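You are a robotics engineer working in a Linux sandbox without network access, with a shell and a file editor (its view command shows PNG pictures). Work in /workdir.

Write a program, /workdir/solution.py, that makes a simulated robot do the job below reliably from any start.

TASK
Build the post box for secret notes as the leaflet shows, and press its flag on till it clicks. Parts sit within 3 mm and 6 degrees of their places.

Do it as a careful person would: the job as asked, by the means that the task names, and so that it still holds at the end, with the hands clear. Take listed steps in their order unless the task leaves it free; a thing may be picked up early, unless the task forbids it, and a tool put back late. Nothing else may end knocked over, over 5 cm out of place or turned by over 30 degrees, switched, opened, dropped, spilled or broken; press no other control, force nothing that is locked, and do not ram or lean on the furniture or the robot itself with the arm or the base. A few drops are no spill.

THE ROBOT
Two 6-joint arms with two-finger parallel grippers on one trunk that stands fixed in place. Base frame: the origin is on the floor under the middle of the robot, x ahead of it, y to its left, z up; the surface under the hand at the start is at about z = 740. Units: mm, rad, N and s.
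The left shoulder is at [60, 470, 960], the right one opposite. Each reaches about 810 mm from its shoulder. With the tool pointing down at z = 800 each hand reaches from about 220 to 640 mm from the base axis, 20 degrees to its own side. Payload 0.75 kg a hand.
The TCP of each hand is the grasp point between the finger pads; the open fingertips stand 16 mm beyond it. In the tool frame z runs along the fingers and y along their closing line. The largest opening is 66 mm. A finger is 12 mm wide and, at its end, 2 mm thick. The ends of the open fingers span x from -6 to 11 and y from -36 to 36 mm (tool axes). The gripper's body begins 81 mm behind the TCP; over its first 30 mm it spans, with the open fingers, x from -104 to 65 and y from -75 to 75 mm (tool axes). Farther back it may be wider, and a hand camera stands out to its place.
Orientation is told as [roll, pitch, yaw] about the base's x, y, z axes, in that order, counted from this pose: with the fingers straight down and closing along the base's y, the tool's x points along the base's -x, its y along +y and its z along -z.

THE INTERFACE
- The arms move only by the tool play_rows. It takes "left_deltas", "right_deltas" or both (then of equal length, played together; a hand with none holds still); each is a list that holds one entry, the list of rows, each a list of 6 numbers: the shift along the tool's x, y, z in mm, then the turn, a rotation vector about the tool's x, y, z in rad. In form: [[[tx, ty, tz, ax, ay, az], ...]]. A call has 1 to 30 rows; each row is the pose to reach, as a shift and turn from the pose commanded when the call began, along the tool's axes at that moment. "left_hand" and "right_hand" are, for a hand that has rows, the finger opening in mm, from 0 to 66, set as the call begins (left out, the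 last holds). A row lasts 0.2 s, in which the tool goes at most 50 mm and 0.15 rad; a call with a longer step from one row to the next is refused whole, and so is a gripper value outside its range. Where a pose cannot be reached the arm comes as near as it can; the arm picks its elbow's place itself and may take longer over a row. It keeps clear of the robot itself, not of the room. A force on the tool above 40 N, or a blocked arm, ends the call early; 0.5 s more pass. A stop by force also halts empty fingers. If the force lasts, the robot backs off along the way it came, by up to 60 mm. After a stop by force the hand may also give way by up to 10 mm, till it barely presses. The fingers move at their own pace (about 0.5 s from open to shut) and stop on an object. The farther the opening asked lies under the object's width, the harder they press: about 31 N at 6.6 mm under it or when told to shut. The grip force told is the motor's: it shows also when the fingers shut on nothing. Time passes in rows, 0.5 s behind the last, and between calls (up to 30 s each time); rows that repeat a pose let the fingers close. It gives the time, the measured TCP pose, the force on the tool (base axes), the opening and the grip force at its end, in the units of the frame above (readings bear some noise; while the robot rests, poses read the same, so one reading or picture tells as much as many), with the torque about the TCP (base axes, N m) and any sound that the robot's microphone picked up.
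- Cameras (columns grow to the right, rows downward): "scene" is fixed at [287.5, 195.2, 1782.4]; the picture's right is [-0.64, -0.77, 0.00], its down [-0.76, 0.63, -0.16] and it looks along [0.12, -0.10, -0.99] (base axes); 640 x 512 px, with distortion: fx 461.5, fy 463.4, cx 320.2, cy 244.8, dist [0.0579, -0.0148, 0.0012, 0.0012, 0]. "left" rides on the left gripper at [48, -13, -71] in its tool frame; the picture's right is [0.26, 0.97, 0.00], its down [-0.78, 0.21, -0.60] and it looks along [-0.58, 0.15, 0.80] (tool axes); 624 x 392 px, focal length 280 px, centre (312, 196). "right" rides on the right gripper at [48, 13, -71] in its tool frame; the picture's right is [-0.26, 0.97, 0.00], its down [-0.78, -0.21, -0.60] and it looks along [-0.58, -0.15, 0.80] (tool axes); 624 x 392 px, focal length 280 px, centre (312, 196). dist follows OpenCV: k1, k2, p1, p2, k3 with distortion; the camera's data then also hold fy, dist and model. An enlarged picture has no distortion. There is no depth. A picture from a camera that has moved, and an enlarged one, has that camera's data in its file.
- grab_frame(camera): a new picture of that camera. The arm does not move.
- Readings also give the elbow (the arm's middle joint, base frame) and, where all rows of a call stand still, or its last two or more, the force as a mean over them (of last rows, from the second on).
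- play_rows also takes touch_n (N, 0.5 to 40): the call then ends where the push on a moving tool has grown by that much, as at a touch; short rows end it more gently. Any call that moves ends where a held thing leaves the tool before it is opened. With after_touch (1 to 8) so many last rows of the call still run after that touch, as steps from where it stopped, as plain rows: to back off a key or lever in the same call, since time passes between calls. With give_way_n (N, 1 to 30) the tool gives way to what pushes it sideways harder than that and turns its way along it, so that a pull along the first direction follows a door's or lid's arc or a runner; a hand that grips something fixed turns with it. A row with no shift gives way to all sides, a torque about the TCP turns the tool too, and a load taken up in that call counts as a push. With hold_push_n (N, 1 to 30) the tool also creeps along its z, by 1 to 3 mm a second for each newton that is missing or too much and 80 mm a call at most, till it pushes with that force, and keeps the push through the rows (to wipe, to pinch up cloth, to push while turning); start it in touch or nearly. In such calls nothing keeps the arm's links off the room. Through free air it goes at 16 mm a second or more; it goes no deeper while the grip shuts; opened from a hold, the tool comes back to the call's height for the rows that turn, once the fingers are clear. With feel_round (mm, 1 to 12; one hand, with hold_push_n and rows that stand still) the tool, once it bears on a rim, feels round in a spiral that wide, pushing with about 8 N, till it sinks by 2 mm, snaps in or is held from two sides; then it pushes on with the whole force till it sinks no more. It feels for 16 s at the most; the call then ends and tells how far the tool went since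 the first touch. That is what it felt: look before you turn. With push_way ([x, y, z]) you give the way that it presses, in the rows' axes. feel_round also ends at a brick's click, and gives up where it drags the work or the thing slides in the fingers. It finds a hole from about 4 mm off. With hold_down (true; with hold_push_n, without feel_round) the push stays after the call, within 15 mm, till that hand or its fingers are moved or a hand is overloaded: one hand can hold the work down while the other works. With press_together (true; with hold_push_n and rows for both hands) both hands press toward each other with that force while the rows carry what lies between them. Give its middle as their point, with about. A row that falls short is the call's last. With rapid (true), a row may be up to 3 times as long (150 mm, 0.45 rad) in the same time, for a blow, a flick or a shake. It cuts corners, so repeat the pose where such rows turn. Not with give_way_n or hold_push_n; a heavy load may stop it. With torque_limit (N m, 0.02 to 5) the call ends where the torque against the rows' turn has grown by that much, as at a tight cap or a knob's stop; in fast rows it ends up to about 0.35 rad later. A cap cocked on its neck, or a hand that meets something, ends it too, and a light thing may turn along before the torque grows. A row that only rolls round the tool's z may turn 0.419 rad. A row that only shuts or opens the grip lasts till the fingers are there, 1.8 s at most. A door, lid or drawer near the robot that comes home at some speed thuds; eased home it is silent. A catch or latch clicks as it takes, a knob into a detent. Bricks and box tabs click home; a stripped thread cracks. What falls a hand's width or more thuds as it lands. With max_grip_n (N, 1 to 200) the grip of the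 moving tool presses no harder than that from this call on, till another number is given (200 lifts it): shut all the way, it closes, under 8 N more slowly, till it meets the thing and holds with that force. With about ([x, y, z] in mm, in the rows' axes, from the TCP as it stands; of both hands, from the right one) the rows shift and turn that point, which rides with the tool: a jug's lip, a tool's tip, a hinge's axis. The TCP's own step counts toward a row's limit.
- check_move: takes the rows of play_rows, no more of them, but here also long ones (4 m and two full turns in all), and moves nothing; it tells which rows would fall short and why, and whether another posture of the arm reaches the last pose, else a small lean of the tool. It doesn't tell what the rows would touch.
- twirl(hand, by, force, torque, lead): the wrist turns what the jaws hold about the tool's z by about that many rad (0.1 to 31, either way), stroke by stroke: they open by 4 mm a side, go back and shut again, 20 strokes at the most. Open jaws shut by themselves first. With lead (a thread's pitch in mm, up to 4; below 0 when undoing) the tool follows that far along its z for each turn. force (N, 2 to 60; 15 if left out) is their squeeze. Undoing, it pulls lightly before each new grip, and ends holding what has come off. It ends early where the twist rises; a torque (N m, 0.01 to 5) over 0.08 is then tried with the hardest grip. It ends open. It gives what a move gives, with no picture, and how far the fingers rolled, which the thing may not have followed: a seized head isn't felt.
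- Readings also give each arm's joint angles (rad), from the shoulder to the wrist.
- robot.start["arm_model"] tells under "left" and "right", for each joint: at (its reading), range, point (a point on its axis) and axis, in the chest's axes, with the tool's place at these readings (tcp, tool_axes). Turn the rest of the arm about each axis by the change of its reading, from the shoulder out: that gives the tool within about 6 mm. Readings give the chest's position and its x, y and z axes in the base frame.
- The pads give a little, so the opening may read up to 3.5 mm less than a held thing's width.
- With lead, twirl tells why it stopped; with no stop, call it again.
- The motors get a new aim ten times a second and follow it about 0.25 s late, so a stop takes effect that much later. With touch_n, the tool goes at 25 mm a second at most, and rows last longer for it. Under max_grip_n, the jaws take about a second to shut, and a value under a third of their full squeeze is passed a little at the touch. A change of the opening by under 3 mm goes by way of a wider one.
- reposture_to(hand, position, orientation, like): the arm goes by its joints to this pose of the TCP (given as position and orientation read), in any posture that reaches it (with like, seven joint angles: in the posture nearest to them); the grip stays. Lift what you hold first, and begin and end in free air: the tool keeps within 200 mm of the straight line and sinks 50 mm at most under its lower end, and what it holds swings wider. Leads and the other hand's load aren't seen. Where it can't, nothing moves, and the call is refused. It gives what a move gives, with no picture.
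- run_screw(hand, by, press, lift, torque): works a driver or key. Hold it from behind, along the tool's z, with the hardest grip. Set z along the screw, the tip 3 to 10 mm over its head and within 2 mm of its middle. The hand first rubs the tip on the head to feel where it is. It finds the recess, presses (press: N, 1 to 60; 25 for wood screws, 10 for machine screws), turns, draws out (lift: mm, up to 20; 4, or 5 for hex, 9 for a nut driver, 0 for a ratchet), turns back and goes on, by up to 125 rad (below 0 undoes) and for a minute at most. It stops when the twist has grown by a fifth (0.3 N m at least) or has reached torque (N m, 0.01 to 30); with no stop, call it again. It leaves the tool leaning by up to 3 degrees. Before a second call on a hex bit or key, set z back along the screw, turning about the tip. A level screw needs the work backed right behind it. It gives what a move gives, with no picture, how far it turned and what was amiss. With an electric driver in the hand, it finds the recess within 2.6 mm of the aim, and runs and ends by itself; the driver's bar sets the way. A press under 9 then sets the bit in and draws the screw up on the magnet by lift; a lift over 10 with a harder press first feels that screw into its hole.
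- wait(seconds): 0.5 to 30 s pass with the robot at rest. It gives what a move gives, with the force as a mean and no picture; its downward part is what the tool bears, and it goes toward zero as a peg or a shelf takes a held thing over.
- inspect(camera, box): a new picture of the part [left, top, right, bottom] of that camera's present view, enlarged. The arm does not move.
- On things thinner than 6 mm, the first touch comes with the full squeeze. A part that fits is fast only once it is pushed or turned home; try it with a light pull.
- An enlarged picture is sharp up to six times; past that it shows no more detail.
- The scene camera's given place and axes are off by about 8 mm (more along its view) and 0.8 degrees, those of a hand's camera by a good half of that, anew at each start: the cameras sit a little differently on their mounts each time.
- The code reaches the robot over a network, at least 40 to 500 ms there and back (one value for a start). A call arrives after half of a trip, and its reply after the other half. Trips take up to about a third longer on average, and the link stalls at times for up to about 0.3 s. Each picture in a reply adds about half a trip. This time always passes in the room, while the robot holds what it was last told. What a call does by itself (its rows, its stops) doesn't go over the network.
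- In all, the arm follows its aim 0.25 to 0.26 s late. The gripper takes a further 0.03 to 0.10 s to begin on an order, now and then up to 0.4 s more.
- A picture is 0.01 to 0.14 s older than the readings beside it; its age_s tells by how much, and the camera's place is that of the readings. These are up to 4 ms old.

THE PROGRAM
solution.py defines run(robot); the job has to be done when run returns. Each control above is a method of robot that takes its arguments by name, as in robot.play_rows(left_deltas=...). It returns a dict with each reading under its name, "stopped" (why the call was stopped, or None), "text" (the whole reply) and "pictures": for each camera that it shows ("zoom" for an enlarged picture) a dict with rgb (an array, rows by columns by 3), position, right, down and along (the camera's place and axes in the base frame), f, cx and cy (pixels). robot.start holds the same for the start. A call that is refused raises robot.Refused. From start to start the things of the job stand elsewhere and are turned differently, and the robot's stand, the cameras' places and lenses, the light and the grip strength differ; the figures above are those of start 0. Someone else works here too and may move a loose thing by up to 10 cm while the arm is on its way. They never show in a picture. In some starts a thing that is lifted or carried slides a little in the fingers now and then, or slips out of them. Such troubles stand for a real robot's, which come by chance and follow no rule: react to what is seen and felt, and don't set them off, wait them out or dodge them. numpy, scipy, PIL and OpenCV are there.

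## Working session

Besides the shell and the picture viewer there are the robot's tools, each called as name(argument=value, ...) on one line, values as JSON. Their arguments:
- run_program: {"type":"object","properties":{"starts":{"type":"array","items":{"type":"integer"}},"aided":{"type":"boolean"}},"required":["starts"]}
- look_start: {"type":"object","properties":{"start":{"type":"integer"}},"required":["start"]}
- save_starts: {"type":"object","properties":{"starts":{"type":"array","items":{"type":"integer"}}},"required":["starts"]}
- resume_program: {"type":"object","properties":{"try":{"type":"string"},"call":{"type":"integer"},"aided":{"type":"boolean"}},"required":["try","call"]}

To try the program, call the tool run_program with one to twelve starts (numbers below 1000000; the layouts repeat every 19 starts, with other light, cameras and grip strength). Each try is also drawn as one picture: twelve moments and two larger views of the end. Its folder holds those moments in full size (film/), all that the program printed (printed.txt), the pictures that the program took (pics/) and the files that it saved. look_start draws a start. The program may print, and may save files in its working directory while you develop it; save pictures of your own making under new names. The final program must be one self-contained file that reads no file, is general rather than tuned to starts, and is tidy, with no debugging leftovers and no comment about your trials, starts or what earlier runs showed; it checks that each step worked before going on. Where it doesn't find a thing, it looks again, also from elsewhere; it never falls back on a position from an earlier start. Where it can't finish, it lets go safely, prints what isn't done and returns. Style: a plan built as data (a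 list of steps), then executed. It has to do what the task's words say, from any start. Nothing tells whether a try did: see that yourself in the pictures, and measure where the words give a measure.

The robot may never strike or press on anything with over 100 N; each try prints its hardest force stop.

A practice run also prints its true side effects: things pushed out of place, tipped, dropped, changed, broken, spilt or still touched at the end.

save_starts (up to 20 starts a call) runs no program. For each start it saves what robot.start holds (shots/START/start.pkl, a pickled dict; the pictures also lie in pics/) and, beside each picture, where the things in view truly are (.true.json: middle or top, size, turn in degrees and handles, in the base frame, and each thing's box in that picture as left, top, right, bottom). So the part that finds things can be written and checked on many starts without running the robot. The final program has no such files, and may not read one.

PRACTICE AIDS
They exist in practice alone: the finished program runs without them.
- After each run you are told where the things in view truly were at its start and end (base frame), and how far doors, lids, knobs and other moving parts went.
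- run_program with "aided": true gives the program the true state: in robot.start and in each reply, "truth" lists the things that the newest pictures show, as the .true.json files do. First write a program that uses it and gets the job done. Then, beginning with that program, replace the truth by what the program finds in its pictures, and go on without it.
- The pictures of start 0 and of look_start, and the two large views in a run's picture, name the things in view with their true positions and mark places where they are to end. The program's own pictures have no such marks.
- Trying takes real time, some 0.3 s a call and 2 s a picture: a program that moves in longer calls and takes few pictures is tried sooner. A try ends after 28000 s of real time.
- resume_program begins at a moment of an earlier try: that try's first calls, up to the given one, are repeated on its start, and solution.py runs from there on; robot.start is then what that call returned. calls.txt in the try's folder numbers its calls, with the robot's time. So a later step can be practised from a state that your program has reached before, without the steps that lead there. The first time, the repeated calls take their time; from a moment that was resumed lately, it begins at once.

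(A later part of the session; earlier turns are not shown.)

```bash
cd /workdir; cat dev/src/40_arm.py dev/src/50_plan.py
```

```text
# ---------------------------------------------------------------- the arms

UPPER_ARM, ELBOW_BEND, FOREARM, HAND = 305.85, 0.196, 300.0, 199.75
REACH = 596.0  # how far the wrist may go from the shoulder
OPEN = 66


class Arm(Eye):
    """One arm. Its frames are true ones: the readings corrected by the calibration."""

    def __init__(self, robot, name):
        super().__init__(robot, name)
        start, model = robot.start, robot.start["arm_model"][name]
        self.side = 1 if name == "left" else -1
        self.signs = np.array([-self.side, 1, 1, -self.side, 1, -self.side])
        self.shoulder = np.add(model["point"][1], start["chest position"])
        self.limits = np.delete(np.array(model["range"]), 2, 0) + (0.08, -0.08)
        self.offsets = np.zeros(6)
        self.read(start)
        self.mount = self.given_mount = inv(self.tool) @ self.mount
        self.sag = np.array([0, 22, 11, 0, 0, 0]) / 1000  # how far each joint rests from its command
        self.play_of = np.array([5, 14, 9, 2.5, 2, 4]) / 1000  # and how far friction holds it back
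        self.command, self.clicked = None, False
        self.opening, self.load, self.grip, self.grasp = OPEN, None, None, None
        self.seen_mount = self.mount  # the camera's mount as the last close look showed it

    # kinematics

    def forward(self, q):
        upper, fore = q[1] + ELBOW_BEND, q[1] + q[2]
        out = UPPER_ARM * math.sin(upper) + FOREARM * math.sin(fore)
        wrist = self.shoulder + (out * math.cos(q[0]), out * math.sin(q[0]),
                                 UPPER_ARM * math.cos(upper) + FOREARM * math.cos(fore))
        rotation = spin(q[0]) @ pitch(fore) @ spin(q[3]) @ pitch(q[4]) @ spin(q[5])
        return pose(wrist + HAND * rotation[:, 2], rotation)

    def wrist(self, frame):
        """Where the wrist is from the shoulder."""
        return frame[:3, 3] - HAND * frame[:3, 2] - self.shoulder

    def inverse(self, frame):
        x, y, z = self.wrist(frame)
        out, far = math.hypot(x, y), min(math.sqrt(x * x + y * y + z * z), UPPER_ARM + FOREARM - 0.5)
        upper = math.atan2(out, z) - math.acos((UPPER_ARM ** 2 + far ** 2 - FOREARM ** 2) / (2 * UPPER_ARM * far))
        fore = math.atan2(out - UPPER_ARM * math.sin(upper), z - UPPER_ARM * math.cos(upper))
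        waist = math.atan2(y, x)
        r = (spin(waist) @ pitch(fore)).T @ frame[:3, :3]
        return np.array([waist, upper - ELBOW_BEND, fore - upper + ELBOW_BEND, math.atan2(r[1, 2], r[0, 2]),
                         math.acos(min(r[2, 2], 1)), math.atan2(r[2, 1], -r[2, 0])])

    def reaches(self, frame, margin=0.0):
        if not 230 < norm(self.wrist(frame)) < REACH - margin:
            return False
        q = self.inverse(frame) - self.offsets
        spare = np.minimum(q - self.limits[:, 0], self.limits[:, 1] - q)
        return spare.min() > margin / 100 and q[4] > 0.3 and abs(q[3]) < 1.7

    def read(self, reply):
        """Takes in a reply; the joint readings are refined by the finer position reading."""
        q = np.delete(reply[self.name + "_joint angles"], 2) * self.signs
        place = self.forward(q)[:3, 3]
        slopes = np.array([self.forward(q + step)[:3, 3] - place for step in np.eye(6) * 1e-4]).T * 1e4
        gain = slopes.T @ inv(slopes @ slopes.T + np.eye(3) * 200 ** 2 / 4)
        self.q = q + gain @ (reply[self.name + "_position"] - place)
        self.width = reply[self.name + "_gripper_width"]
        self.force = np.array(reply[self.name + "_contact_force"])

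    @property
    def tool(self):
        return self.forward(self.q + self.offsets)

    @property
    def camera(self):
        return self.tool @ self.mount

    # motion

    def took(self, reply):
        self.read(reply)
        self.clicked |= bool(re.search("heard.*(snap|click)", reply["text"]))
        if self.load:
            self.load.frame = self.tool @ self.grip
            if self.width < 0.35 * self.grasp.width:
                self.load = None
        return reply

    def anchor(self):
        """Makes the commanded pose known again, hardly moving the arm."""
        self.aim, self.ways, self.trim = self.q, np.zeros(6), np.zeros(6)
        self.command = self.forward(self.q - self.sag)
        self.took(self.robot.reposture_to(
            hand=self.name, position=self.command[:3, 3].tolist(), like=np.insert(self.q * self.signs, 2, 0).tolist(),
            orientation=Rotation.from_matrix(self.command[:3, :3] @ DOWNWARD).as_euler("xyz").tolist()))

    def commands(self, frames):
        """The poses to command so that the joints, which trail behind by their friction, run through the frames."""
        result, last = [], self.command
        for frame in frames:
            goal = self.inverse(frame) - self.offsets
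            self.ways = np.clip(self.ways + (goal - self.aim) / 0.004, -1, 1)
            self.aim = goal
            command = self.forward(goal - self.sag + self.ways * self.play_of + self.trim)
            result += line(last, command, 44)
            last = command
        return result

    def play(self, commands, opening=None, **options):
        """Plays commanded poses."""
        if opening is not None:
            self.opening = options[self.name + "_hand"] = opening
        load = self.load
        while commands:
            commands = line(self.command, commands[0], 44) + commands[1:]
            rows, commands = [inv(self.command) @ command for command in commands[:30]], commands[30:]
            options[self.name + "_deltas"] = [[[*map(float, row[:3, 3]), *map(float, rotvec(row[:3, :3]))]
                                               for row in rows]]
            self.command = self.command @ rows[-1]
            reply = self.took(self.robot.play_rows(**options))
            if reply["stopped"] or "out of reach" in reply["text"]:
                self.anchor()
            if load is not self.load:
                raise Trouble(f"the {load.kind} slipped out of the fingers")
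            if reply["stopped"]:
                raise Trouble(f"the {self.name} arm was stopped: {reply['stopped']}")

    def follow(self, frames, free=True, **options):
        """Runs through true frames. In free air it learns how far the joints trail."""
        if self.command is None:
            self.anchor()
        if free:
            self.aim, self.ways, self.trim = self.q, np.zeros(6), np.zeros(6)
        before = self.q
        self.play(self.commands(frames), **options)
        if free:
            error = np.clip(self.q - self.aim, -0.015, 0.015)
            self.sag = self.sag + error * np.where(np.abs(self.q - before) > 0.1, 0.5, 0.25)
            self.play_of = np.clip(self.play_of - 0.15 * error * self.ways, 0, 0.025)

    def move(self, frame, step=25.0, **options):
        self.follow(line(self.tool, frame, step), **options)

    def settle(self, frame, tolerance, tip=(0, 0, 0), tries=2):
        """Corrects till a point on the tool is within tolerance (mm along x, y, z) of where the frame puts it."""
        for _ in range(tries):
            if (np.abs(apply(self.tool, tip) - apply(frame, tip)) < tolerance).all():
                break
            self.follow([frame])

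    def plumb(self, rise, step, **options):
        """Goes on straight up or down from the last aim, keeping the trim."""
        aim = self.forward(self.aim + self.offsets)
        self.follow(line(aim, shifted(aim, UP * rise), step), False, **options)

    def sink(self, frame, tip, step=0.35):
        """Goes down to the frame slowly, and so evenly. The wrist, whose joints stick least, is trimmed
        so that a point on the tool comes over, and turns like, its place in that frame."""
        tip, q = pose(tip), self.q + self.offsets
        slopes = np.array([difference(self.forward(q + step) @ tip, self.tool @ tip) for step in np.eye(6)[3:] * 1e-4])
        error = difference(frame @ tip, self.tool @ tip)
        change = np.linalg.solve(slopes.T[[0, 1, 5]] * 1e4, error[[0, 1, 5]])
        self.trim[3:] = np.clip(self.trim[3:] + change * (0.7, 0.5, 0.7), -0.035, 0.035)
        self.plumb(min(error[2], -0.7), step)

    def fingers(self, opening, **options):
        self.play([self.command] * 4, opening, **options)

    # seeing

    def viewpoint(self, target, distance, azimuth, elevation, above=0.26):
        """The tool frame at which the camera sees the target over the fingertips, looking toward azimuth."""
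        axes = spin(azimuth) @ pitch(elevation + above) @ np.array([[0, 0, 1.0], [-1, 0, 0], [0, -1, 0]])
        eye = target - distance * (spin(azimuth) @ pitch(elevation))[:, 0]
        return pose(eye, axes) @ inv(self.mount)

    def body(self, frame=None):
        return Body("hand", self.tool if frame is None else frame, hand_shape(round(self.width)))

    # travel

    def lowest(self, frame):
        points = apply(frame, hand_shape(self.opening).points)
        if self.load:
            points = np.vstack([points, apply(frame @ self.grip, self.load.shape.corners)])
        return points[:, 2].min()

    def raised(self, frame, floor):
        """The frame lifted till hand and load clear the floor, and drawn in till the arm reaches it."""
        frame = shifted(frame, UP * max(floor - self.lowest(frame), 0))
        wrist = self.wrist(frame)
        out, most = norm(wrist[:2]), math.sqrt(max((REACH - 4) ** 2 - wrist[2] ** 2, 1))
        return shifted(frame, wrist * (1, 1, 0) * (np.clip(out, min(220, most), most) / out - 1))

    def route(self, goal, floor):
        """Up over the floor, across, and down to the goal."""
        start, end = self.raised(self.tool, floor), self.raised(goal, floor)
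        q_start, q_end = self.inverse(start), self.inverse(end)
        count = int(max(norm(end[:3, 3] - start[:3, 3]) / 35, np.abs(q_end - q_start)[3:].max() / 0.11)) + 1
        across = []
        for share in np.arange(1, count + 1) / count:
            frame = self.forward(q_start + share * (q_end - q_start))
            wrist = self.wrist(start) + share * (self.wrist(end) - self.wrist(start))
            across.append(self.raised(shifted(frame, wrist - self.wrist(frame)), floor))
        return line(self.tool, start) + across + line(end, goal, 20)


class Sighting:
    """Where a hand's camera stood in one picture of a thing that rests on the table."""

    def __init__(self, arm, body, fit, view):
        self.arm, self.body, self.q = arm, body, arm.q.copy()
        self.assumed, self.camera = body.frame, view.camera.frame
        columns = fit.columns(view.camera)
        slack = np.diag([0.6, 0.6, 0.6, 0.003, 0.003, 0.003]) ** 2
        self.weight = np.linalg.cholesky(inv(4 * fit.covariance[columns, columns] + slack)).T


def calibrate(arms, sightings):
    """Finds the joints' offsets, the cameras' mounts and the sighted things' places. Gives each sighting's misfit."""
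    bodies = list(dict.fromkeys(sighting.body for sighting in sightings))
    first = [place_of(body.frame) for body in bodies]
    arm_spread = np.r_[0.02, 0.02, 0.02, 0.05, 0.05, 0.05, 6.0, 6.0, 6.0, 0.006, 0.006, 0.006]
    spread = np.concatenate([arm_spread] * len(arms) + [(15.0, 15.0, 0.1)] * len(bodies))

    def misfits(scaled):
        values = scaled * spread
        for arm, own in zip(arms, values[:12 * len(arms)].reshape(-1, 12)):
            arm.offsets, arm.mount = own[:6], nudged(arm.given_mount, own[6:])
        for body, place, change in zip(bodies, first, values[12 * len(arms):].reshape(-1, 3)):
            body.frame = upright(*(place + change))
        return np.array([s.weight @ difference(
            s.assumed @ inv(s.body.frame) @ s.arm.forward(s.q + s.arm.offsets) @ s.arm.mount, s.camera)
            for s in sightings])

    solution = least_squares(lambda scaled: np.r_[misfits(scaled).ravel(), scaled], np.zeros(len(spread)),
                             loss="soft_l1", f_scale=2.0, max_nfev=25)
    return norm(misfits(solution.x), axis=1)


def clearance(frame, opening, bodies):
    """How near a hand at this frame comes to the table and the bodies."""
    hand, back = hand_shape(opening), inv(frame)
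    corners = apply(frame, hand.points)
    gaps = [corners[:, 2].min() - TABLE]
    for body in bodies:
        if hand.distance(apply(back, body.middle[None]))[0] < body.shape.radius + 30:
            gaps.append(hand.distance(apply(back @ body.frame, body.shape.sparse)).min())
            gaps.append(body.shape.distance(apply(inv(body.frame), corners)).min())
    return min(gaps)

# ---------------------------------------------------------------- where parts go and how they are held

WALLS = ("yellow wall", "blue wall", "red wall")
FOUR_WAYS = [pose(rotation=spin(k * QUARTER)) for k in range(4)]
POST_TOP = SOCKET_FLOOR + POST_HEIGHT
ROOF_SEAT = pose((0, 0, POST_TOP - PLUG_HEIGHT))
WALL_SEAT = pose((-SOCKET_PLACE, 0, BASE_TOP))

# The seats on the base, whose front is its -x side. Each is a list of the poses that are equally good.
SEATS = {
    "post": [[way @ pose((-SOCKET_PLACE, -SOCKET_PLACE, SOCKET_FLOOR))] for way in FOUR_WAYS],
    "yellow wall": [[FOUR_WAYS[2] @ WALL_SEAT @ way for way in FOUR_WAYS[::2]]],
    "blue wall": [[side @ WALL_SEAT @ way for way in FOUR_WAYS[::2]] for side in FOUR_WAYS[1::2]],
    "red wall": [[WALL_SEAT]],
    "roof": [[ROOF_SEAT @ way for way in FOUR_WAYS]],
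    "flag": [[ROOF_SEAT @ pose((0, 0, KNOB_TOP + 1), spin(-QUARTER))]]}
# How far a part sinks from where it first enters its seat.
DEPTH = {"post": BASE_TOP - SOCKET_FLOOR, "roof": PLUG_HEIGHT, "flag": PEG_TOP - KNOB_TOP - 1,
         **dict.fromkeys(WALLS, POST_TOP - BASE_TOP)}
FOOT = {"post": (10, 10), "roof": (39, 39), "flag": (3, 3), **dict.fromkeys(WALLS, (2, 33))}  # half of what enters
HOVER = 22.0  # the slow descent begins this far above the entry
HANDY, OUT_OF_REACH = 1.5, 6.0  # costs: up to the first all is easy, from the second on it can't be done
STANDOFF = 70.0  # the hand looks at a part from this far before it grips


class Grasp:
    """A way to hold a part: the tool's frame on it, the opening before and while it holds, and a cost.
    The pads pinch the place with a spot that lies bite mm beyond the TCP."""

    def __init__(self, place, bite, azimuth, tilt, opening, width, cost=0.0):
        self.pinch = pose(place, spin(azimuth) @ pitch(-tilt) @ DOWNWARD)
        self.frame = self.pinch @ pose((0, 0, -bite))
        self.opening, self.width = opening, width
        self.cost = cost + (2.2 * (tilt - 0.1)) ** 2 * (1 if tilt > 0 else 2)

    def at(self, frame):
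        """This grasp with the tool's frame on the part as it was measured."""
        result = copy.copy(self)
        result.frame = frame
        return result

    def through(self, seat):
        """This grasp of a seated part as a grasp of the base."""
        result = copy.copy(self)
        result.pinch, result.frame, result.cost = seat @ self.pinch, seat @ self.frame, self.cost + 0.3
        return result


def grasps_of(kind):
    tilts = np.arange(-3, 6) * 0.17
    if kind == "post":
        return [Grasp((0, 0, height), 0, k * QUARTER, tilt, 36, 20, 0.2 * (height > 70))
                for height in (62, 76) for k in range(4) for tilt in tilts]
    if kind in WALLS:
        base = upright(0, 0, 0)
        posts = [Body("post", base @ seat) for seat, in SEATS["post"]]
        grasps = [Grasp((0, along, WALL_HEIGHT - down), 2, side * QUARTER, tilt, 18, 4, abs(along) / 25 + (14 - down) / 8)
                  for along in (0, -7, 7, -14, 14) for down in (14, 9) for side in (-1, 1) for tilt in tilts]
        return [grasp for grasp in grasps if clearance(base @ WALL_SEAT @ grasp.frame, grasp.opening, posts) > 4.5]
    if kind == "roof":
        return [Grasp((0, 0, KNOB_TOP - 7), 7, k * np.pi / 8, tilt, 40, 22) for k in range(16) for tilt in tilts[2:]]
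    if kind == "flag":
        return [Grasp((0, 0, 13.5), 10, k * np.pi / 8, tilt, 34, 18) for k in range(16) for tilt in tilts[2:]]
    rim = (62 + SOCKET_PLACE + SOCKET_HALF) / 2
    return [Grasp(spin(k * QUARTER) @ (rim, along + 1.5 * side, BASE_TOP - 4), 12, (k + side) * QUARTER, tilt, 20, 10)
            for k in range(4) for along in (-SOCKET_PLACE, SOCKET_PLACE) for side in (-1, 1) for tilt in tilts[2:6]]


GRASPS = {kind: grasps_of(kind) for kind in [*SEATS, "base"]}
WORKSITE = np.array([330.0, 0.0])  # where both arms work best


def drawn_back(frame, distance):
    return frame @ pose((0, 0, -distance))


def strain(distance):
    """The cost of working with the wrist this far from the shoulder, where the arm grows unsteady."""
    return np.where(distance < REACH - 4, (np.maximum(distance - 520, 0) / 60) ** 2, np.inf)


def room(frame, grasp, bodies):
    """Whether the hand has room to come to this frame, or to leave it, along its fingers."""
    return all(clearance(drawn_back(frame, back), grasp.opening, bodies) > 2.5 for back in (0, 25))


def can_take(arm, frame, grasp, others):
    """Whether the arm can grip a part that lies at this frame."""
    tool = frame @ grasp.frame
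    return tool[2, 2] < -0.5 and arm.reaches(tool, 2) and arm.reaches(drawn_back(tool, STANDOFF)) \
        and room(tool, grasp, others)


def takings(arms, part, others):
    """The arms and grasps with which a part can be picked up where it is."""
    return [(arm, grasp) for arm in arms for grasp in GRASPS[part.kind] if can_take(arm, part.frame, grasp, others)
            and hand_shape(grasp.width + 1).distance(apply(inv(grasp.frame), part.shape.sparse)).min() > 0]


def seating_cost(arm, grasp, kind, target, others):
    """The cost of bringing a part, held this way, down into the target pose; infinite if it can't be done."""
    tool = target @ grasp.frame
    high = shifted(tool, UP * (DEPTH[kind] + HOVER / 2))
    if not (arm.reaches(tool, 4) and arm.reaches(high, 4) and room(tool, grasp, others)):
        return np.inf
    return grasp.cost + float(strain(norm(arm.wrist(high))))


def reach_costs(places, ways):
    """The least cost of a task on the base, with that at each of the places (x, y, yaw).
    The ways to do it are given as (arm, cost, tool frame on the base)."""
    cosine, sine, best = np.cos(places[:, 2]), np.sin(places[:, 2]), np.full(len(places), 50.0)
    wrists = {(arm, *np.round((frame[:3, 3] - HAND * frame[:3, 2]) / 6) * 6): cost
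              for arm, cost, frame in sorted(ways, key=lambda way: -way[1])}
    for (arm, x, y, z), cost in wrists.items():
        distance = np.sqrt((places[:, 0] + cosine * x - sine * y - arm.shoulder[0]) ** 2
                           + (places[:, 1] + sine * x + cosine * y - arm.shoulder[1]) ** 2
                           + (TABLE + z - arm.shoulder[2]) ** 2)
        best = np.minimum(best, cost + np.minimum(strain(distance), OUT_OF_REACH + np.abs(distance - REACH) / 15))
    return best


def footprint(body):
    """Points round a thing's outline on the table."""
    return np.unique(np.round(apply(body.frame, body.shape.sparse)[:, :2] / 4), axis=0) * 4


def gaps(places, half, points):
    """How near the points come to a square of this half width at each of the places (x, y, yaw)."""
    x, y = points[:, 0] - places[..., :1], points[:, 1] - places[..., 1:2]
    cosine, sine = np.cos(places[..., 2:]), np.sin(places[..., 2:])
    along, across = np.abs(cosine * x + sine * y) - half, np.abs(cosine * y - sine * x) - half
    outside = np.hypot(np.maximum(along, 0), np.maximum(across, 0))
    return (outside + np.minimum(np.maximum(along, across), 0)).min(-1, initial=1000.0)
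```

```bash
cd /workdir; cat dev/src/60_table.py dev/src/70_survey.py
```

```text
# ---------------------------------------------------------------- the table

def note(*words):
    pass


def seat_priors(parts):
    """The play that parts have in their holders."""
    play = {"post": ((0.25, 0.25, 0.15), (0.008, 0.008, 0.012)), "rack": ((0.4, 0.8, 0.2), (0.003, 0.02, 0.005))}
    return [Prior(part, *play.get(part.kind, play.get(part.holder.kind, ((0.8, 0.8, 0.4), 0.01))),
                  part.holder, part.seat) for part in parts]


class Table:
    """What is known of the things on the table, and what the arms can do with them."""

    def __init__(self, arms):
        self.arms = arms
        self.things, self.fixtures, self.base = [], [PLATFORM], None
        self.clutter = np.zeros((0, 2))  # spots that aren't bare table, besides the things

    @property
    def free_arms(self):
        return [arm for arm in self.arms if not arm.load]

    @property
    def standing(self):
        """The things that rest on the table itself."""
        return [thing for thing in self.things if not thing.holder and all(arm.load is not thing for arm in self.arms)]

    def group(self, body):
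        """The base or rack that a body belongs to, or the body itself, followed by all that sits in it."""
        root = body.holder or body
        return [root] + [thing for thing in self.things if thing.holder is root]

    @property
    def box(self):
        return self.group(self.base)

    def loose(self, kind):
        return [thing for thing in self.things if thing.kind == kind and thing.holder is not self.base]

    def besides(self, *bodies):
        return [body for body in self.things + self.fixtures if body not in bodies]

    def put(self, body, frame):
        """Notes that a body, with all that sits in it, is now at this frame."""
        body.frame = frame
        for member in self.group(body)[1:]:
            member.frame = frame @ member.seat

    def open_seats(self, kind):
        filled = [thing.seat[:3, 3] for thing in self.box[1:]]
        return [seat for seat in SEATS[kind] if all(norm(seat[0][:3, 3] - place) > 5 for place in filled)]

    def ways(self, kind):
        """The arms, parts and grasps with which a loose part of this kind is held, or else can be picked up."""
        held = [(arm, arm.load, arm.grasp.at(inv(arm.grip))) for arm in self.arms if arm.load]
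        return [way for way in held if way[1].kind == kind] or [
            (arm, part, grasp) for part in self.loose(kind)
            for arm, grasp in takings(self.free_arms, part, self.besides(part))]

    def choose(self, kind, ways):
        """The cost, arm, part, grasp and seat for the next part of this kind.
        The hardest of the handy seats comes first, and the parts that hem the base in."""
        choices = []
        for seat in self.open_seats(kind):
            options = [(seating_cost(arm, grasp, kind, self.base.frame @ frame, self.besides(part)),
                        arm, part, grasp, frame) for arm, part, grasp in ways for frame in seat]
            choices += sorted(options, key=lambda o: o[0] + norm(o[2].position - self.base.position) / 500)[:1]
        return min(choices, key=lambda choice: choice[0] if choice[0] > HANDY else -choice[0], default=(np.inf,))

    def building_costs(self, places, kind):
        """How awkward it is to finish the box with the base at each of the places; the next kind counts double."""
        total = np.zeros(len(places))
        for later in filter(self.loose, SEATS):
            if later == "flag":
                ways = list(itertools.product(self.arms, GRASPS[later]))
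            else:
                ways = [(arm, grasp) for arm in self.arms for grasp in GRASPS[later]
                        if any(arm.reaches(part.frame @ grasp.frame, 8) for part in self.loose(later))]
                ways = [(arm, arm.grasp.at(inv(arm.grip))) for arm in self.arms
                        if arm.load and arm.load.kind == later != "post"] or ways
            lift = pose(UP * (DEPTH[later] + HOVER / 2))
            for seat in SEATS[later] if later == "post" else self.open_seats(later):
                total += (0.5 if kind == "post" != later else 1.0) * reach_costs(
                    places, [(arm, grasp.cost, lift @ frame @ grasp.frame) for arm, grasp in ways for frame in seat])
        return total

    def choose_front(self, places, kind):
        """Makes the best side the base's front, as long as no wall is in. Gives the least building costs."""
        fronts = 1 if any(part.kind in WALLS for part in self.box) else 4
        turned = np.vstack([places + (0, 0, k * QUARTER) for k in range(fronts)])
        costs = self.building_costs(turned, kind).reshape(fronts, -1)
        way = FOUR_WAYS[costs[:, norm(places - place_of(self.base.frame), axis=1).argmin()].argmin()]
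        self.base.frame = self.base.frame @ way
        for part in self.box[1:]:
            part.seat = inv(way) @ part.seat
        return costs.min(0)

    def handles(self):
        """The arms, parts and grasps by which the base might be slid: by a socket's rim or by a part in it."""
        grasps = [(self.base, grasp) for grasp in GRASPS["base"]]
        grasps += [(part, grasp.through(part.seat)) for part in self.box[1:] for grasp in GRASPS[part.kind]
                   if grasp.cost < 1]
        return [(arm, part, grasp) for arm in self.free_arms for part, grasp in grasps]

    def slide_path(self, kind, handy, stuck):
        """If the building gets much easier with the base elsewhere: the frames on the way there,
        and the parts that have to be cleared off it. Stuck parts are gone round."""
        here, steps = place_of(self.base.frame), np.array([12.5, 12.5, 0.2])
        low, high = (np.array([(305, -230, 0), (max(here[0] + 30, 560), 230, 0)]) - here) / steps
        cells = grid(*(np.arange(min(math.ceil(low[i]), 0), max(high[i], 0) + 0.1) for i in (0, 1)), np.arange(-4, 5))
        places, start = here + cells * steps, norm(cells, axis=1).argmin()
        costs, away = self.choose_front(places, kind), norm(cells * steps * (1, 1, 80), axis=1)
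        grips = reach_costs(places, [(arm, grasp.cost, grasp.frame) for arm, _, grasp in self.handles()])
        tolls, crossed = np.where(grips < OUT_OF_REACH, (1 + grips / 4) / 400, np.inf), {}
        for thing in [None] + [thing for thing in self.standing if thing is not self.base]:
            gap = gaps(places, 62, self.clutter if thing is None else footprint(thing))
            if thing is None or thing.kind == "rack":
                blocked = gap < np.minimum(gap[start] - 2 + 0.05 * away, 5)
                tolls += np.where(blocked, np.inf, np.maximum(18 - gap, 0) ** 2 / 12000)
            else:
                crossed[thing] = gap < np.minimum(gap[start] - 2 + 0.25 * away, 18)
                tolls += np.where(crossed[thing], np.inf if handy or thing in stuck else 1 / 120, 0)
        a, b = KDTree(cells).query_pairs(1.8, output_type="ndarray").T
        lengths = norm((places[a] - places[b]) * (1, 1, 80), axis=1) * np.minimum(tolls[a] + tolls[b], 100) / 2
        efforts, parents = dijkstra(coo_matrix((lengths, (a, b)), (len(cells),) * 2), False, start, True)
        totals = costs + efforts + 30 * tolls
        nodes = [totals.argmin()]
        if not totals[nodes[0]] < costs[start] - (2.0 if handy else 0.6) or \
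                (handy and costs[nodes[0]] > costs.min() + 2.5):
            return [], []
        while nodes[0] != start:
            nodes.insert(0, parents[nodes[0]])
        path = gaussian_filter1d(np.pad(cells[nodes], ((3, 3), (0, 0)), "edge"), 1.3, axis=0, mode="nearest")
        return ([upright(*place) for place in place_of(self.base.frame) + path * steps],
                [thing for thing in crossed if crossed[thing][nodes].any()])

    def best_handle(self, path):
        """The arm and grasp that take the base farthest along a path, and that part of the path."""
        others, options = self.besides(*self.box), []
        for arm, part, grasp in self.handles():
            if can_take(arm, self.base.frame, grasp, self.besides(part)):
                frames = list(itertools.takewhile(lambda frame: arm.reaches(frame @ grasp.frame, 2) and clearance(
                    frame @ grasp.frame, grasp.width, others) > 3, path))
                while frames and not can_take(arm, frames[-1], grasp, others):
                    frames.pop()
                if len(frames) > 5:
                    cost = grasp.cost + max(strain(norm(arm.wrist(frame @ grasp.frame))) for frame in frames)
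                    options.append((cost + 4 * (1 - len(frames) / len(path)) + (len(frames) < len(path)),
                                    arm, grasp, frames))
        return min(options, key=lambda option: option[0])[1:] if options else None

    def in_the_way(self, part):
        """Whether a small part stands where the box is to be built, too near it to be picked up later."""
        site = WORKSITE if self.loose("post") else self.base.position[:2]
        return norm(part.position[:2] - site) < 165

    def spare_place(self, arm, part, grasp, path=()):
        """A free spot, off the base's path, where the arm can stand a part that it holds this way."""
        places = grid(np.arange(270, 600, 20), np.arange(-340, 350, 20), (0,))
        outlines = [footprint(thing) for thing in self.standing if thing is not part] + [self.clutter]
        outlines += [footprint(Body("base", frame))[::3] for frame in path[::2]]
        free = gaps(places, 0, np.vstack(outlines)) - norm(part.shape.corners[0, :2])
        far = np.array([norm(places[:, :2] - each.shoulder[:2], axis=1) for each in self.arms])
        crowding = sum(np.maximum(200 - norm(places[:, :2] - site, axis=1), 0)
                       for site in (WORKSITE, self.base.position[:2], *(frame[:2, 3] for frame in path[-1:])))
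        costs = np.abs(far.min(0) - 440) / 100 - np.minimum(free, 70) / 25 + crowding / 20 \
            + norm(places[:, :2] - part.position[:2], axis=1) / 400
        for frame in path:
            free = np.minimum(free, norm(places[:, :2] - frame[:2, 3], axis=1) - 62)
        for i in sorted(np.flatnonzero(free > 22), key=lambda i: costs[i])[:200]:
            frames = [upright(*places[i, :2], yaw) for yaw in np.arange(12) * np.pi / 6]
            for frame in sorted(frames, key=lambda frame: abs(norm(arm.wrist(frame @ grasp.frame)) - 400)):
                tool = frame @ grasp.frame
                if all(arm.reaches(back, 8) and clearance(back, grasp.opening, self.besides(part)) > 3
                       for back in (tool, drawn_back(tool, 55), shifted(tool, UP * 60))):
                    return frame
        return None

    def clearing(self, parts, path=()):
        """The arm, part and grasp with which one of the parts can be moved to a free spot."""
        for part in parts:
            ways = takings(self.free_arms, part, self.besides(part))
            for arm, grasp in sorted(ways, key=lambda way: way[1].cost + strain(
                    norm(way[0].wrist(part.frame @ way[1].frame))))[:8]:
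                if self.spare_place(arm, part, grasp, path) is not None:
                    return arm, part, grasp
        return None


# ---------------------------------------------------------------- finding things

AREA = np.stack(np.meshgrid(np.arange(200.0, 860, 4), np.arange(-420.0, 460, 4), indexing="ij"), -1)
AREA_CORNERS = grid((220, 780), (-380, 420), (TABLE,))
# How each thing looks from afar: its colour, half its width, its middle's height, and the turn that looks the same.
BLOBS = {"base": (WOOD, 60, 12, QUARTER), "rack": (WHITE, 55, 12, np.pi), "roof": (RED, 55, 12, QUARTER),
         "post": (WOOD, 10, 45, QUARTER), "flag": (WHITE, 9, 9, 2 * np.pi)}
PENNANT = np.array([(0, y, 48 + z * (26 - y)) for y in (6, 10, 14, 18, 22) for z in (-0.2, 0, 0.2)])


def from_above(view, mask, height):
    """A mask of a picture as a map of the table, taking all that it shows to be at this height."""
    pixels = view.project(np.dstack([AREA, np.full(AREA.shape[:2], TABLE + height)]))
    return mask[view.index(pixels)] & view.inside(pixels, 0)


def covered_by(view, bodies, margin):
    """The part of a picture that the bodies take up, with a margin in mm."""
    mask = np.zeros(view.robot.shape, np.uint8)
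    for body in bodies:
        hull = cv2.convexHull(np.round(view.project(apply(body.frame, body.shape.points))).astype(np.int32))
        cv2.fillPoly(mask, [hull], 1)
        cv2.polylines(mask, [hull], True, 1, int(2 * margin * view.scale(body.middle)) + 1)
    return mask > 0


def facing(view, part, others):
    """The frame of a post or the flag, turned about its axis to where its grooves or its pennant are seen."""
    def grooves(frame):
        match = Match(view, Body("post", frame), [other for other in others if other is not part], 3)
        return 2 * match.agreeing - match.expected

    def pennant(frame):
        spots = view.index(view.project(apply(frame, PENNANT)))
        return view.masks[YELLOW][spots].mean() + 0.3 * view.masks[WOOD][spots].mean()

    if part.kind == "post":
        return max((part.frame @ way for way in FOUR_WAYS), key=grooves)
    frames = [part.frame @ pose(rotation=spin(angle)) for angle in np.arange(120) * np.pi / 60]
    scores = gaussian_filter1d([pennant(frame) for frame in frames], 1.5, mode="wrap")
    return frames[scores.argmax()] if scores.max() > scores[0] + 0.15 else part.frame


class Lookout(Table):
    """Gets the arms about and finds the things with the cameras."""

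    def __init__(self, robot):
        super().__init__([Arm(robot, name) for name in ("left", "right")])
        self.scene = Eye(robot, "scene")

    def other(self, arm):
        return self.arms[arm is self.arms[0]]

    def travel(self, arm, goal, **options):
        floor = max(thing.corners[:, 2].max() for thing in self.things + [PLATFORM] if thing is not arm.load) + 22
        arm.follow(arm.route(goal, floor), **options)

    def park(self, arm, azimuth=0.0):
        rest = pose(arm.shoulder + spin(azimuth) @ (240, 0, 40), spin(azimuth) @ DOWNWARD)
        if norm(arm.tool[:3, 3] - rest[:3, 3]) > 40:
            self.travel(arm, rest)

    def clear_the_view(self):
        """Parks the arms where they hide least of the table from the scene camera."""
        eye = self.scene.camera[:3, 3]

        def aside(arm, azimuth):
            hand = arm.shoulder + grid((0,), (0,), (40, 140, 240, 300)) + spin(azimuth)[:, 0] * 240
            shadow = eye + (hand - eye) * (TABLE - eye[2]) / np.minimum(hand[:, 2:] - eye[2], -20)
            return min((np.abs(shadow[:, :2] - (470, 20)) - (240, 340)).max(1).min(), 100)

        for arm in self.arms:
            self.park(arm, max((0.0, -1.4 * arm.side), key=lambda azimuth: aside(arm, azimuth)))

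    def outlooks(self):
        """The cameras to search with, each brought to its place when its turn comes."""
        self.clear_the_view()
        yield self.scene
        for across, elevation in ((0, 1.0), (170, 1.15), (-120, 0.85)):
            for arm in self.free_arms:
                target = np.array([450, across * arm.side, TABLE])
                toward = target - arm.shoulder
                self.park(self.other(arm))
                self.travel(arm, arm.viewpoint(target, 400, math.atan2(toward[1], toward[0]), elevation), opening=OPEN)
                yield arm

    def locate(self, view, root, guesses, reach, others, spreads):
        """Fits a thing, with all that sits in it, to a view. The guessed frames are first slid by up to reach mm."""
        group, best = self.group(root), None

        def slid(frame, reach):
            self.put(root, frame)
            shift, merit = slide(view, [Contour(view, body, others) for body in group], reach * view.scale(root.middle))
            return merit, shifted(frame, view.at_height(view.project(root.middle) + shift, root.middle[2]) - root.middle)

        def fitted(reaches):
            prior = Prior(root, *spreads, pivot=pose(rotation=root.frame[:3, :3].T))
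            return Fit([view], group, [prior, *seat_priors(group[1:])], others, reaches)

        for _, frame in sorted((slid(guess, reach) for guess in guesses), key=lambda entry: -entry[0])[:3]:
            self.put(root, slid(frame, 8)[1])
            fit = fitted((12, 8, 6, 4, 3, 2))
            if root.kind in ("post", "flag"):
                root.frame = facing(view, root, others)
                fit = fitted((8, 5, 3, 2))
            if best is None or fit.support() > best[0]:
                best = fit.support(), fit, [body.frame for body in group]
            if best[0] > 0.72:
                break
        for body, frame in zip(group, best[2]):
            body.frame = frame
        return best[1]

    def sight(self, eye, root, guesses, reach, others):
        """Takes a close picture of a thing near the guessed frames and stands it on the table where it is seen.
        Tells how well it is seen."""
        self.put(root, guesses[0])
        view = eye.picture(np.vstack([body.corners for body in self.group(root)]), reach + 10)
        fit = self.locate(view, root, guesses, reach, others, ((20, 20, 10), (0.03, 0.03, 0.3)))
        note(fit, "sight", eye.name, root.kind, root.position, np.degrees(yaw_of(root.frame)).round(1))
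        self.put(root, upright(*view.at_height(view.project(root.position), TABLE)[:2], yaw_of(root.frame)))
        crowded = any(norm(root.position - other.position) < 0.9 * (BLOBS[root.kind][1] + BLOBS[other.kind][1])
                      for other in others if other.kind in BLOBS and not other.holder)
        return 0.0 if crowded else fit.support()

    def blobs(self, view, root, known):
        """The spots of the table where a picture shows the colours of a thing, apart from the known things."""
        colour, half, height, _ = BLOBS[root.kind]
        colours = [colour] + [part.shape.colour for part in self.group(root)[1:]]
        mask = view.masks[colours].any(0) & ~covered_by(view, known, 4)
        height = 45 if len(colours) > 1 else height
        filled = np.mean([from_above(view, mask, height * share) for share in (0.25, 0.6, 1, 1.4, 1.75)], 0) ** 2
        score = gaussian_filter(filled, half / 7) - 1.3 * gaussian_filter(filled, half / 2.5)
        for _ in range(5):
            spot = AREA[np.unravel_index(score.argmax(), score.shape)]
            if score.max() > 0.02:
                yield spot
            score[norm(AREA - spot, axis=2) < max(1.3 * half, 25)] = 0

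    def seek(self, eye, view, root, known):
        """Searches a view of the table for a thing; tells whether it was found."""
        _, half, _, period = BLOBS[root.kind]
        yaws = yaw_of(root.frame) + np.arange(-period / 2, period / 2, 3.5 / half if root.kind != "flag" else 1.0)
        best = 0.0, root.frame
        for spot in self.blobs(view, root, known):
            support = self.sight(eye, root, [upright(*spot, yaw) for yaw in yaws], 20 + half / 2, known)
            best = max(best, (support, root.frame), key=lambda entry: entry[0])
            if support > 0.65:
                break
        self.put(root, best[1])
        return best[0] > 0.5

    def fill_rack(self, eye, rack):
        """Finds which wall stands in which slot of the rack; tells whether all four are there."""
        rack.frame = upright(*rack.position[:2], wrap(yaw_of(rack.frame), np.pi))
        walls = [Body("red wall", rack.frame @ seat) for seat in RACK_SEATS]
        view = eye.picture(np.vstack([body.corners for body in (rack, *walls)]), 15)
        for wall, seat in zip(walls, RACK_SEATS):
            points = apply(wall.frame, grid((0,), np.arange(-28, 29, 4), (55, 62, 68, 72, 74)))
            spots = view.index(view.project(points))
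            wall.kind = max(WALLS, key=lambda kind: view.masks[SHAPES[kind].colour][spots].mean())
            wall.shape, wall.holder, wall.seat = SHAPES[wall.kind], rack, seat
        note("walls", [wall.kind for wall in walls])
        complete = sorted(wall.kind for wall in walls) == sorted([*WALLS, "blue wall"])
        self.things += walls * complete
        return complete

    def map_clutter(self, view):
        """Notes what else lies on the table. What lies far off is taken to lean back from its front edge."""
        bare = view.masks[GREEN] | covered_by(view, self.things, 8)
        taken = cv2.morphologyEx(from_above(view, ~bare, 0).astype(np.uint8), cv2.MORPH_OPEN, np.ones((4, 4))) > 0
        self.clutter = AREA[::3, ::3][taken[::3, ::3]]
        deep = cv2.morphologyEx(taken.astype(np.uint8), cv2.MORPH_OPEN, np.ones((15, 10))) > 0
        boxes = []
        for strip in range(0, AREA.shape[1], 12):
            spots = AREA[100:, strip:strip + 12][deep[100:, strip:strip + 12]]
            if len(spots):
                (x, low), high = spots.min(0), spots[:, 1].max()
                boxes += [((x + back, low, TABLE), (x + 200, high, TABLE + top))
                          for back, top in ((0, 50), (25, 110), (60, 280))]
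        self.fixtures = [PLATFORM] + ([Body("stand", np.eye(4), block_shape(boxes))] if boxes else [])
        note("clutter", view, taken, self)

    def survey(self):
        """Makes sure where all things on the table are: first from the scene camera, then from the hands."""
        missing = self.standing
        for eye in self.outlooks():
            for root in list(missing):
                was, others = root.frame, [thing for thing in self.things if thing not in self.group(root)]
                if root.seen and self.sight(eye, root, [was], 14, [o for o in others if (o.holder or o).seen]) > 0.5:
                    missing.remove(root)
                else:
                    self.put(root, was)
            view = eye.picture(AREA_CORNERS, 20) if missing or eye is self.scene else None
            for root in list(missing):
                if self.seek(eye, view, root, [thing for thing in self.things if (thing.holder or thing) not in missing]) \
                        and (root.seen or root.kind != "rack" or self.fill_rack(eye, root)):
                    root.seen = True
                    missing.remove(root)
            if eye is self.scene:
                self.map_clutter(view)
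            if not missing:
                return
        raise Trouble("can't find the " + " and the ".join(root.kind for root in missing))

    def find_parts(self):
        self.things = [Body(kind, upright(0, 0, 0)) for kind in ("base", "rack", "roof", *["post"] * 4, "flag")]
        self.base = self.things[0]
        self.survey()

    def viewpoints(self, arm):
        """Seven very different postures from which an arm's camera sees the base."""
        toward = self.base.position - arm.shoulder
        frames = [arm.viewpoint(self.base.middle, distance, math.atan2(toward[1], toward[0]) + swing, elevation)
                  for distance, swing, elevation in grid((220, 260, 300, 350), np.linspace(-1.5, 1.5, 11),
                                                         np.linspace(0.55, 1.15, 5))]
        frames = [frame for frame in frames if arm.reaches(frame, 12) and arm.lowest(frame) > TABLE + 125
                  and clearance(frame, OPEN, self.fixtures) > 40]
        postures = np.array([arm.inverse(frame) for frame in frames]) * (1, 1, 1, 1, 1, 0.5)
        chosen = [norm(postures - postures.mean(0), axis=1).argmin()]
        while len(chosen) < 7:
            chosen.append(norm(postures[:, None] - postures[chosen], axis=2).min(1).argmax())
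        return [frames[i] for i in chosen[:1] + sorted(chosen[1:], key=lambda i: postures[i, 5])]

    def tune_arms(self):
        """Calibrates the arms and their cameras on the base, and brings the scene camera in line with them."""
        first, sightings, misfits = self.base.frame, [], []
        start = {body: body.frame for body in self.things}
        for arm in self.arms:
            self.park(self.other(arm))
            for frame in self.viewpoints(arm):
                self.travel(arm, frame)
                view = arm.picture(self.base.corners, 45 if sum(s.arm is arm for s in sightings) < 2 else 15)
                prior = Prior(view.camera, 20, 0.08)
                aim_camera(view, [self.base], self.things, 55, np.arange(-2, 3) * 0.04, (-0.06, 0, 0.06))
                fit = Fit([view], [self.base], [prior], self.things, (10, 7, 5, 4, 3, 2, 2))
                if fit.support() > 0.5:
                    sightings.append(Sighting(arm, self.base, fit, view))
                    misfits = calibrate(self.arms, sightings)
                    for body, was in start.items():
                        body.frame = self.base.frame @ inv(first) @ was
                else:
                    note(fit, "cal")
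        note("misfits", misfits, self.base.position, np.degrees(yaw_of(self.base.frame)))
        tuned, self.scene.mount = self.base.frame, self.base.frame @ inv(first) @ self.scene.mount
        self.survey()
        if norm(difference(self.base.frame, tuned) * (1, 1, 1, 0, 0, 100)) > 4:
            raise Trouble("the base has been moved")
        if any(sum(s.arm is arm and misfit < 4 for s, misfit in zip(sightings, misfits)) < 5 for arm in self.arms):
            raise Trouble("the hands' cameras don't agree on the base")
```

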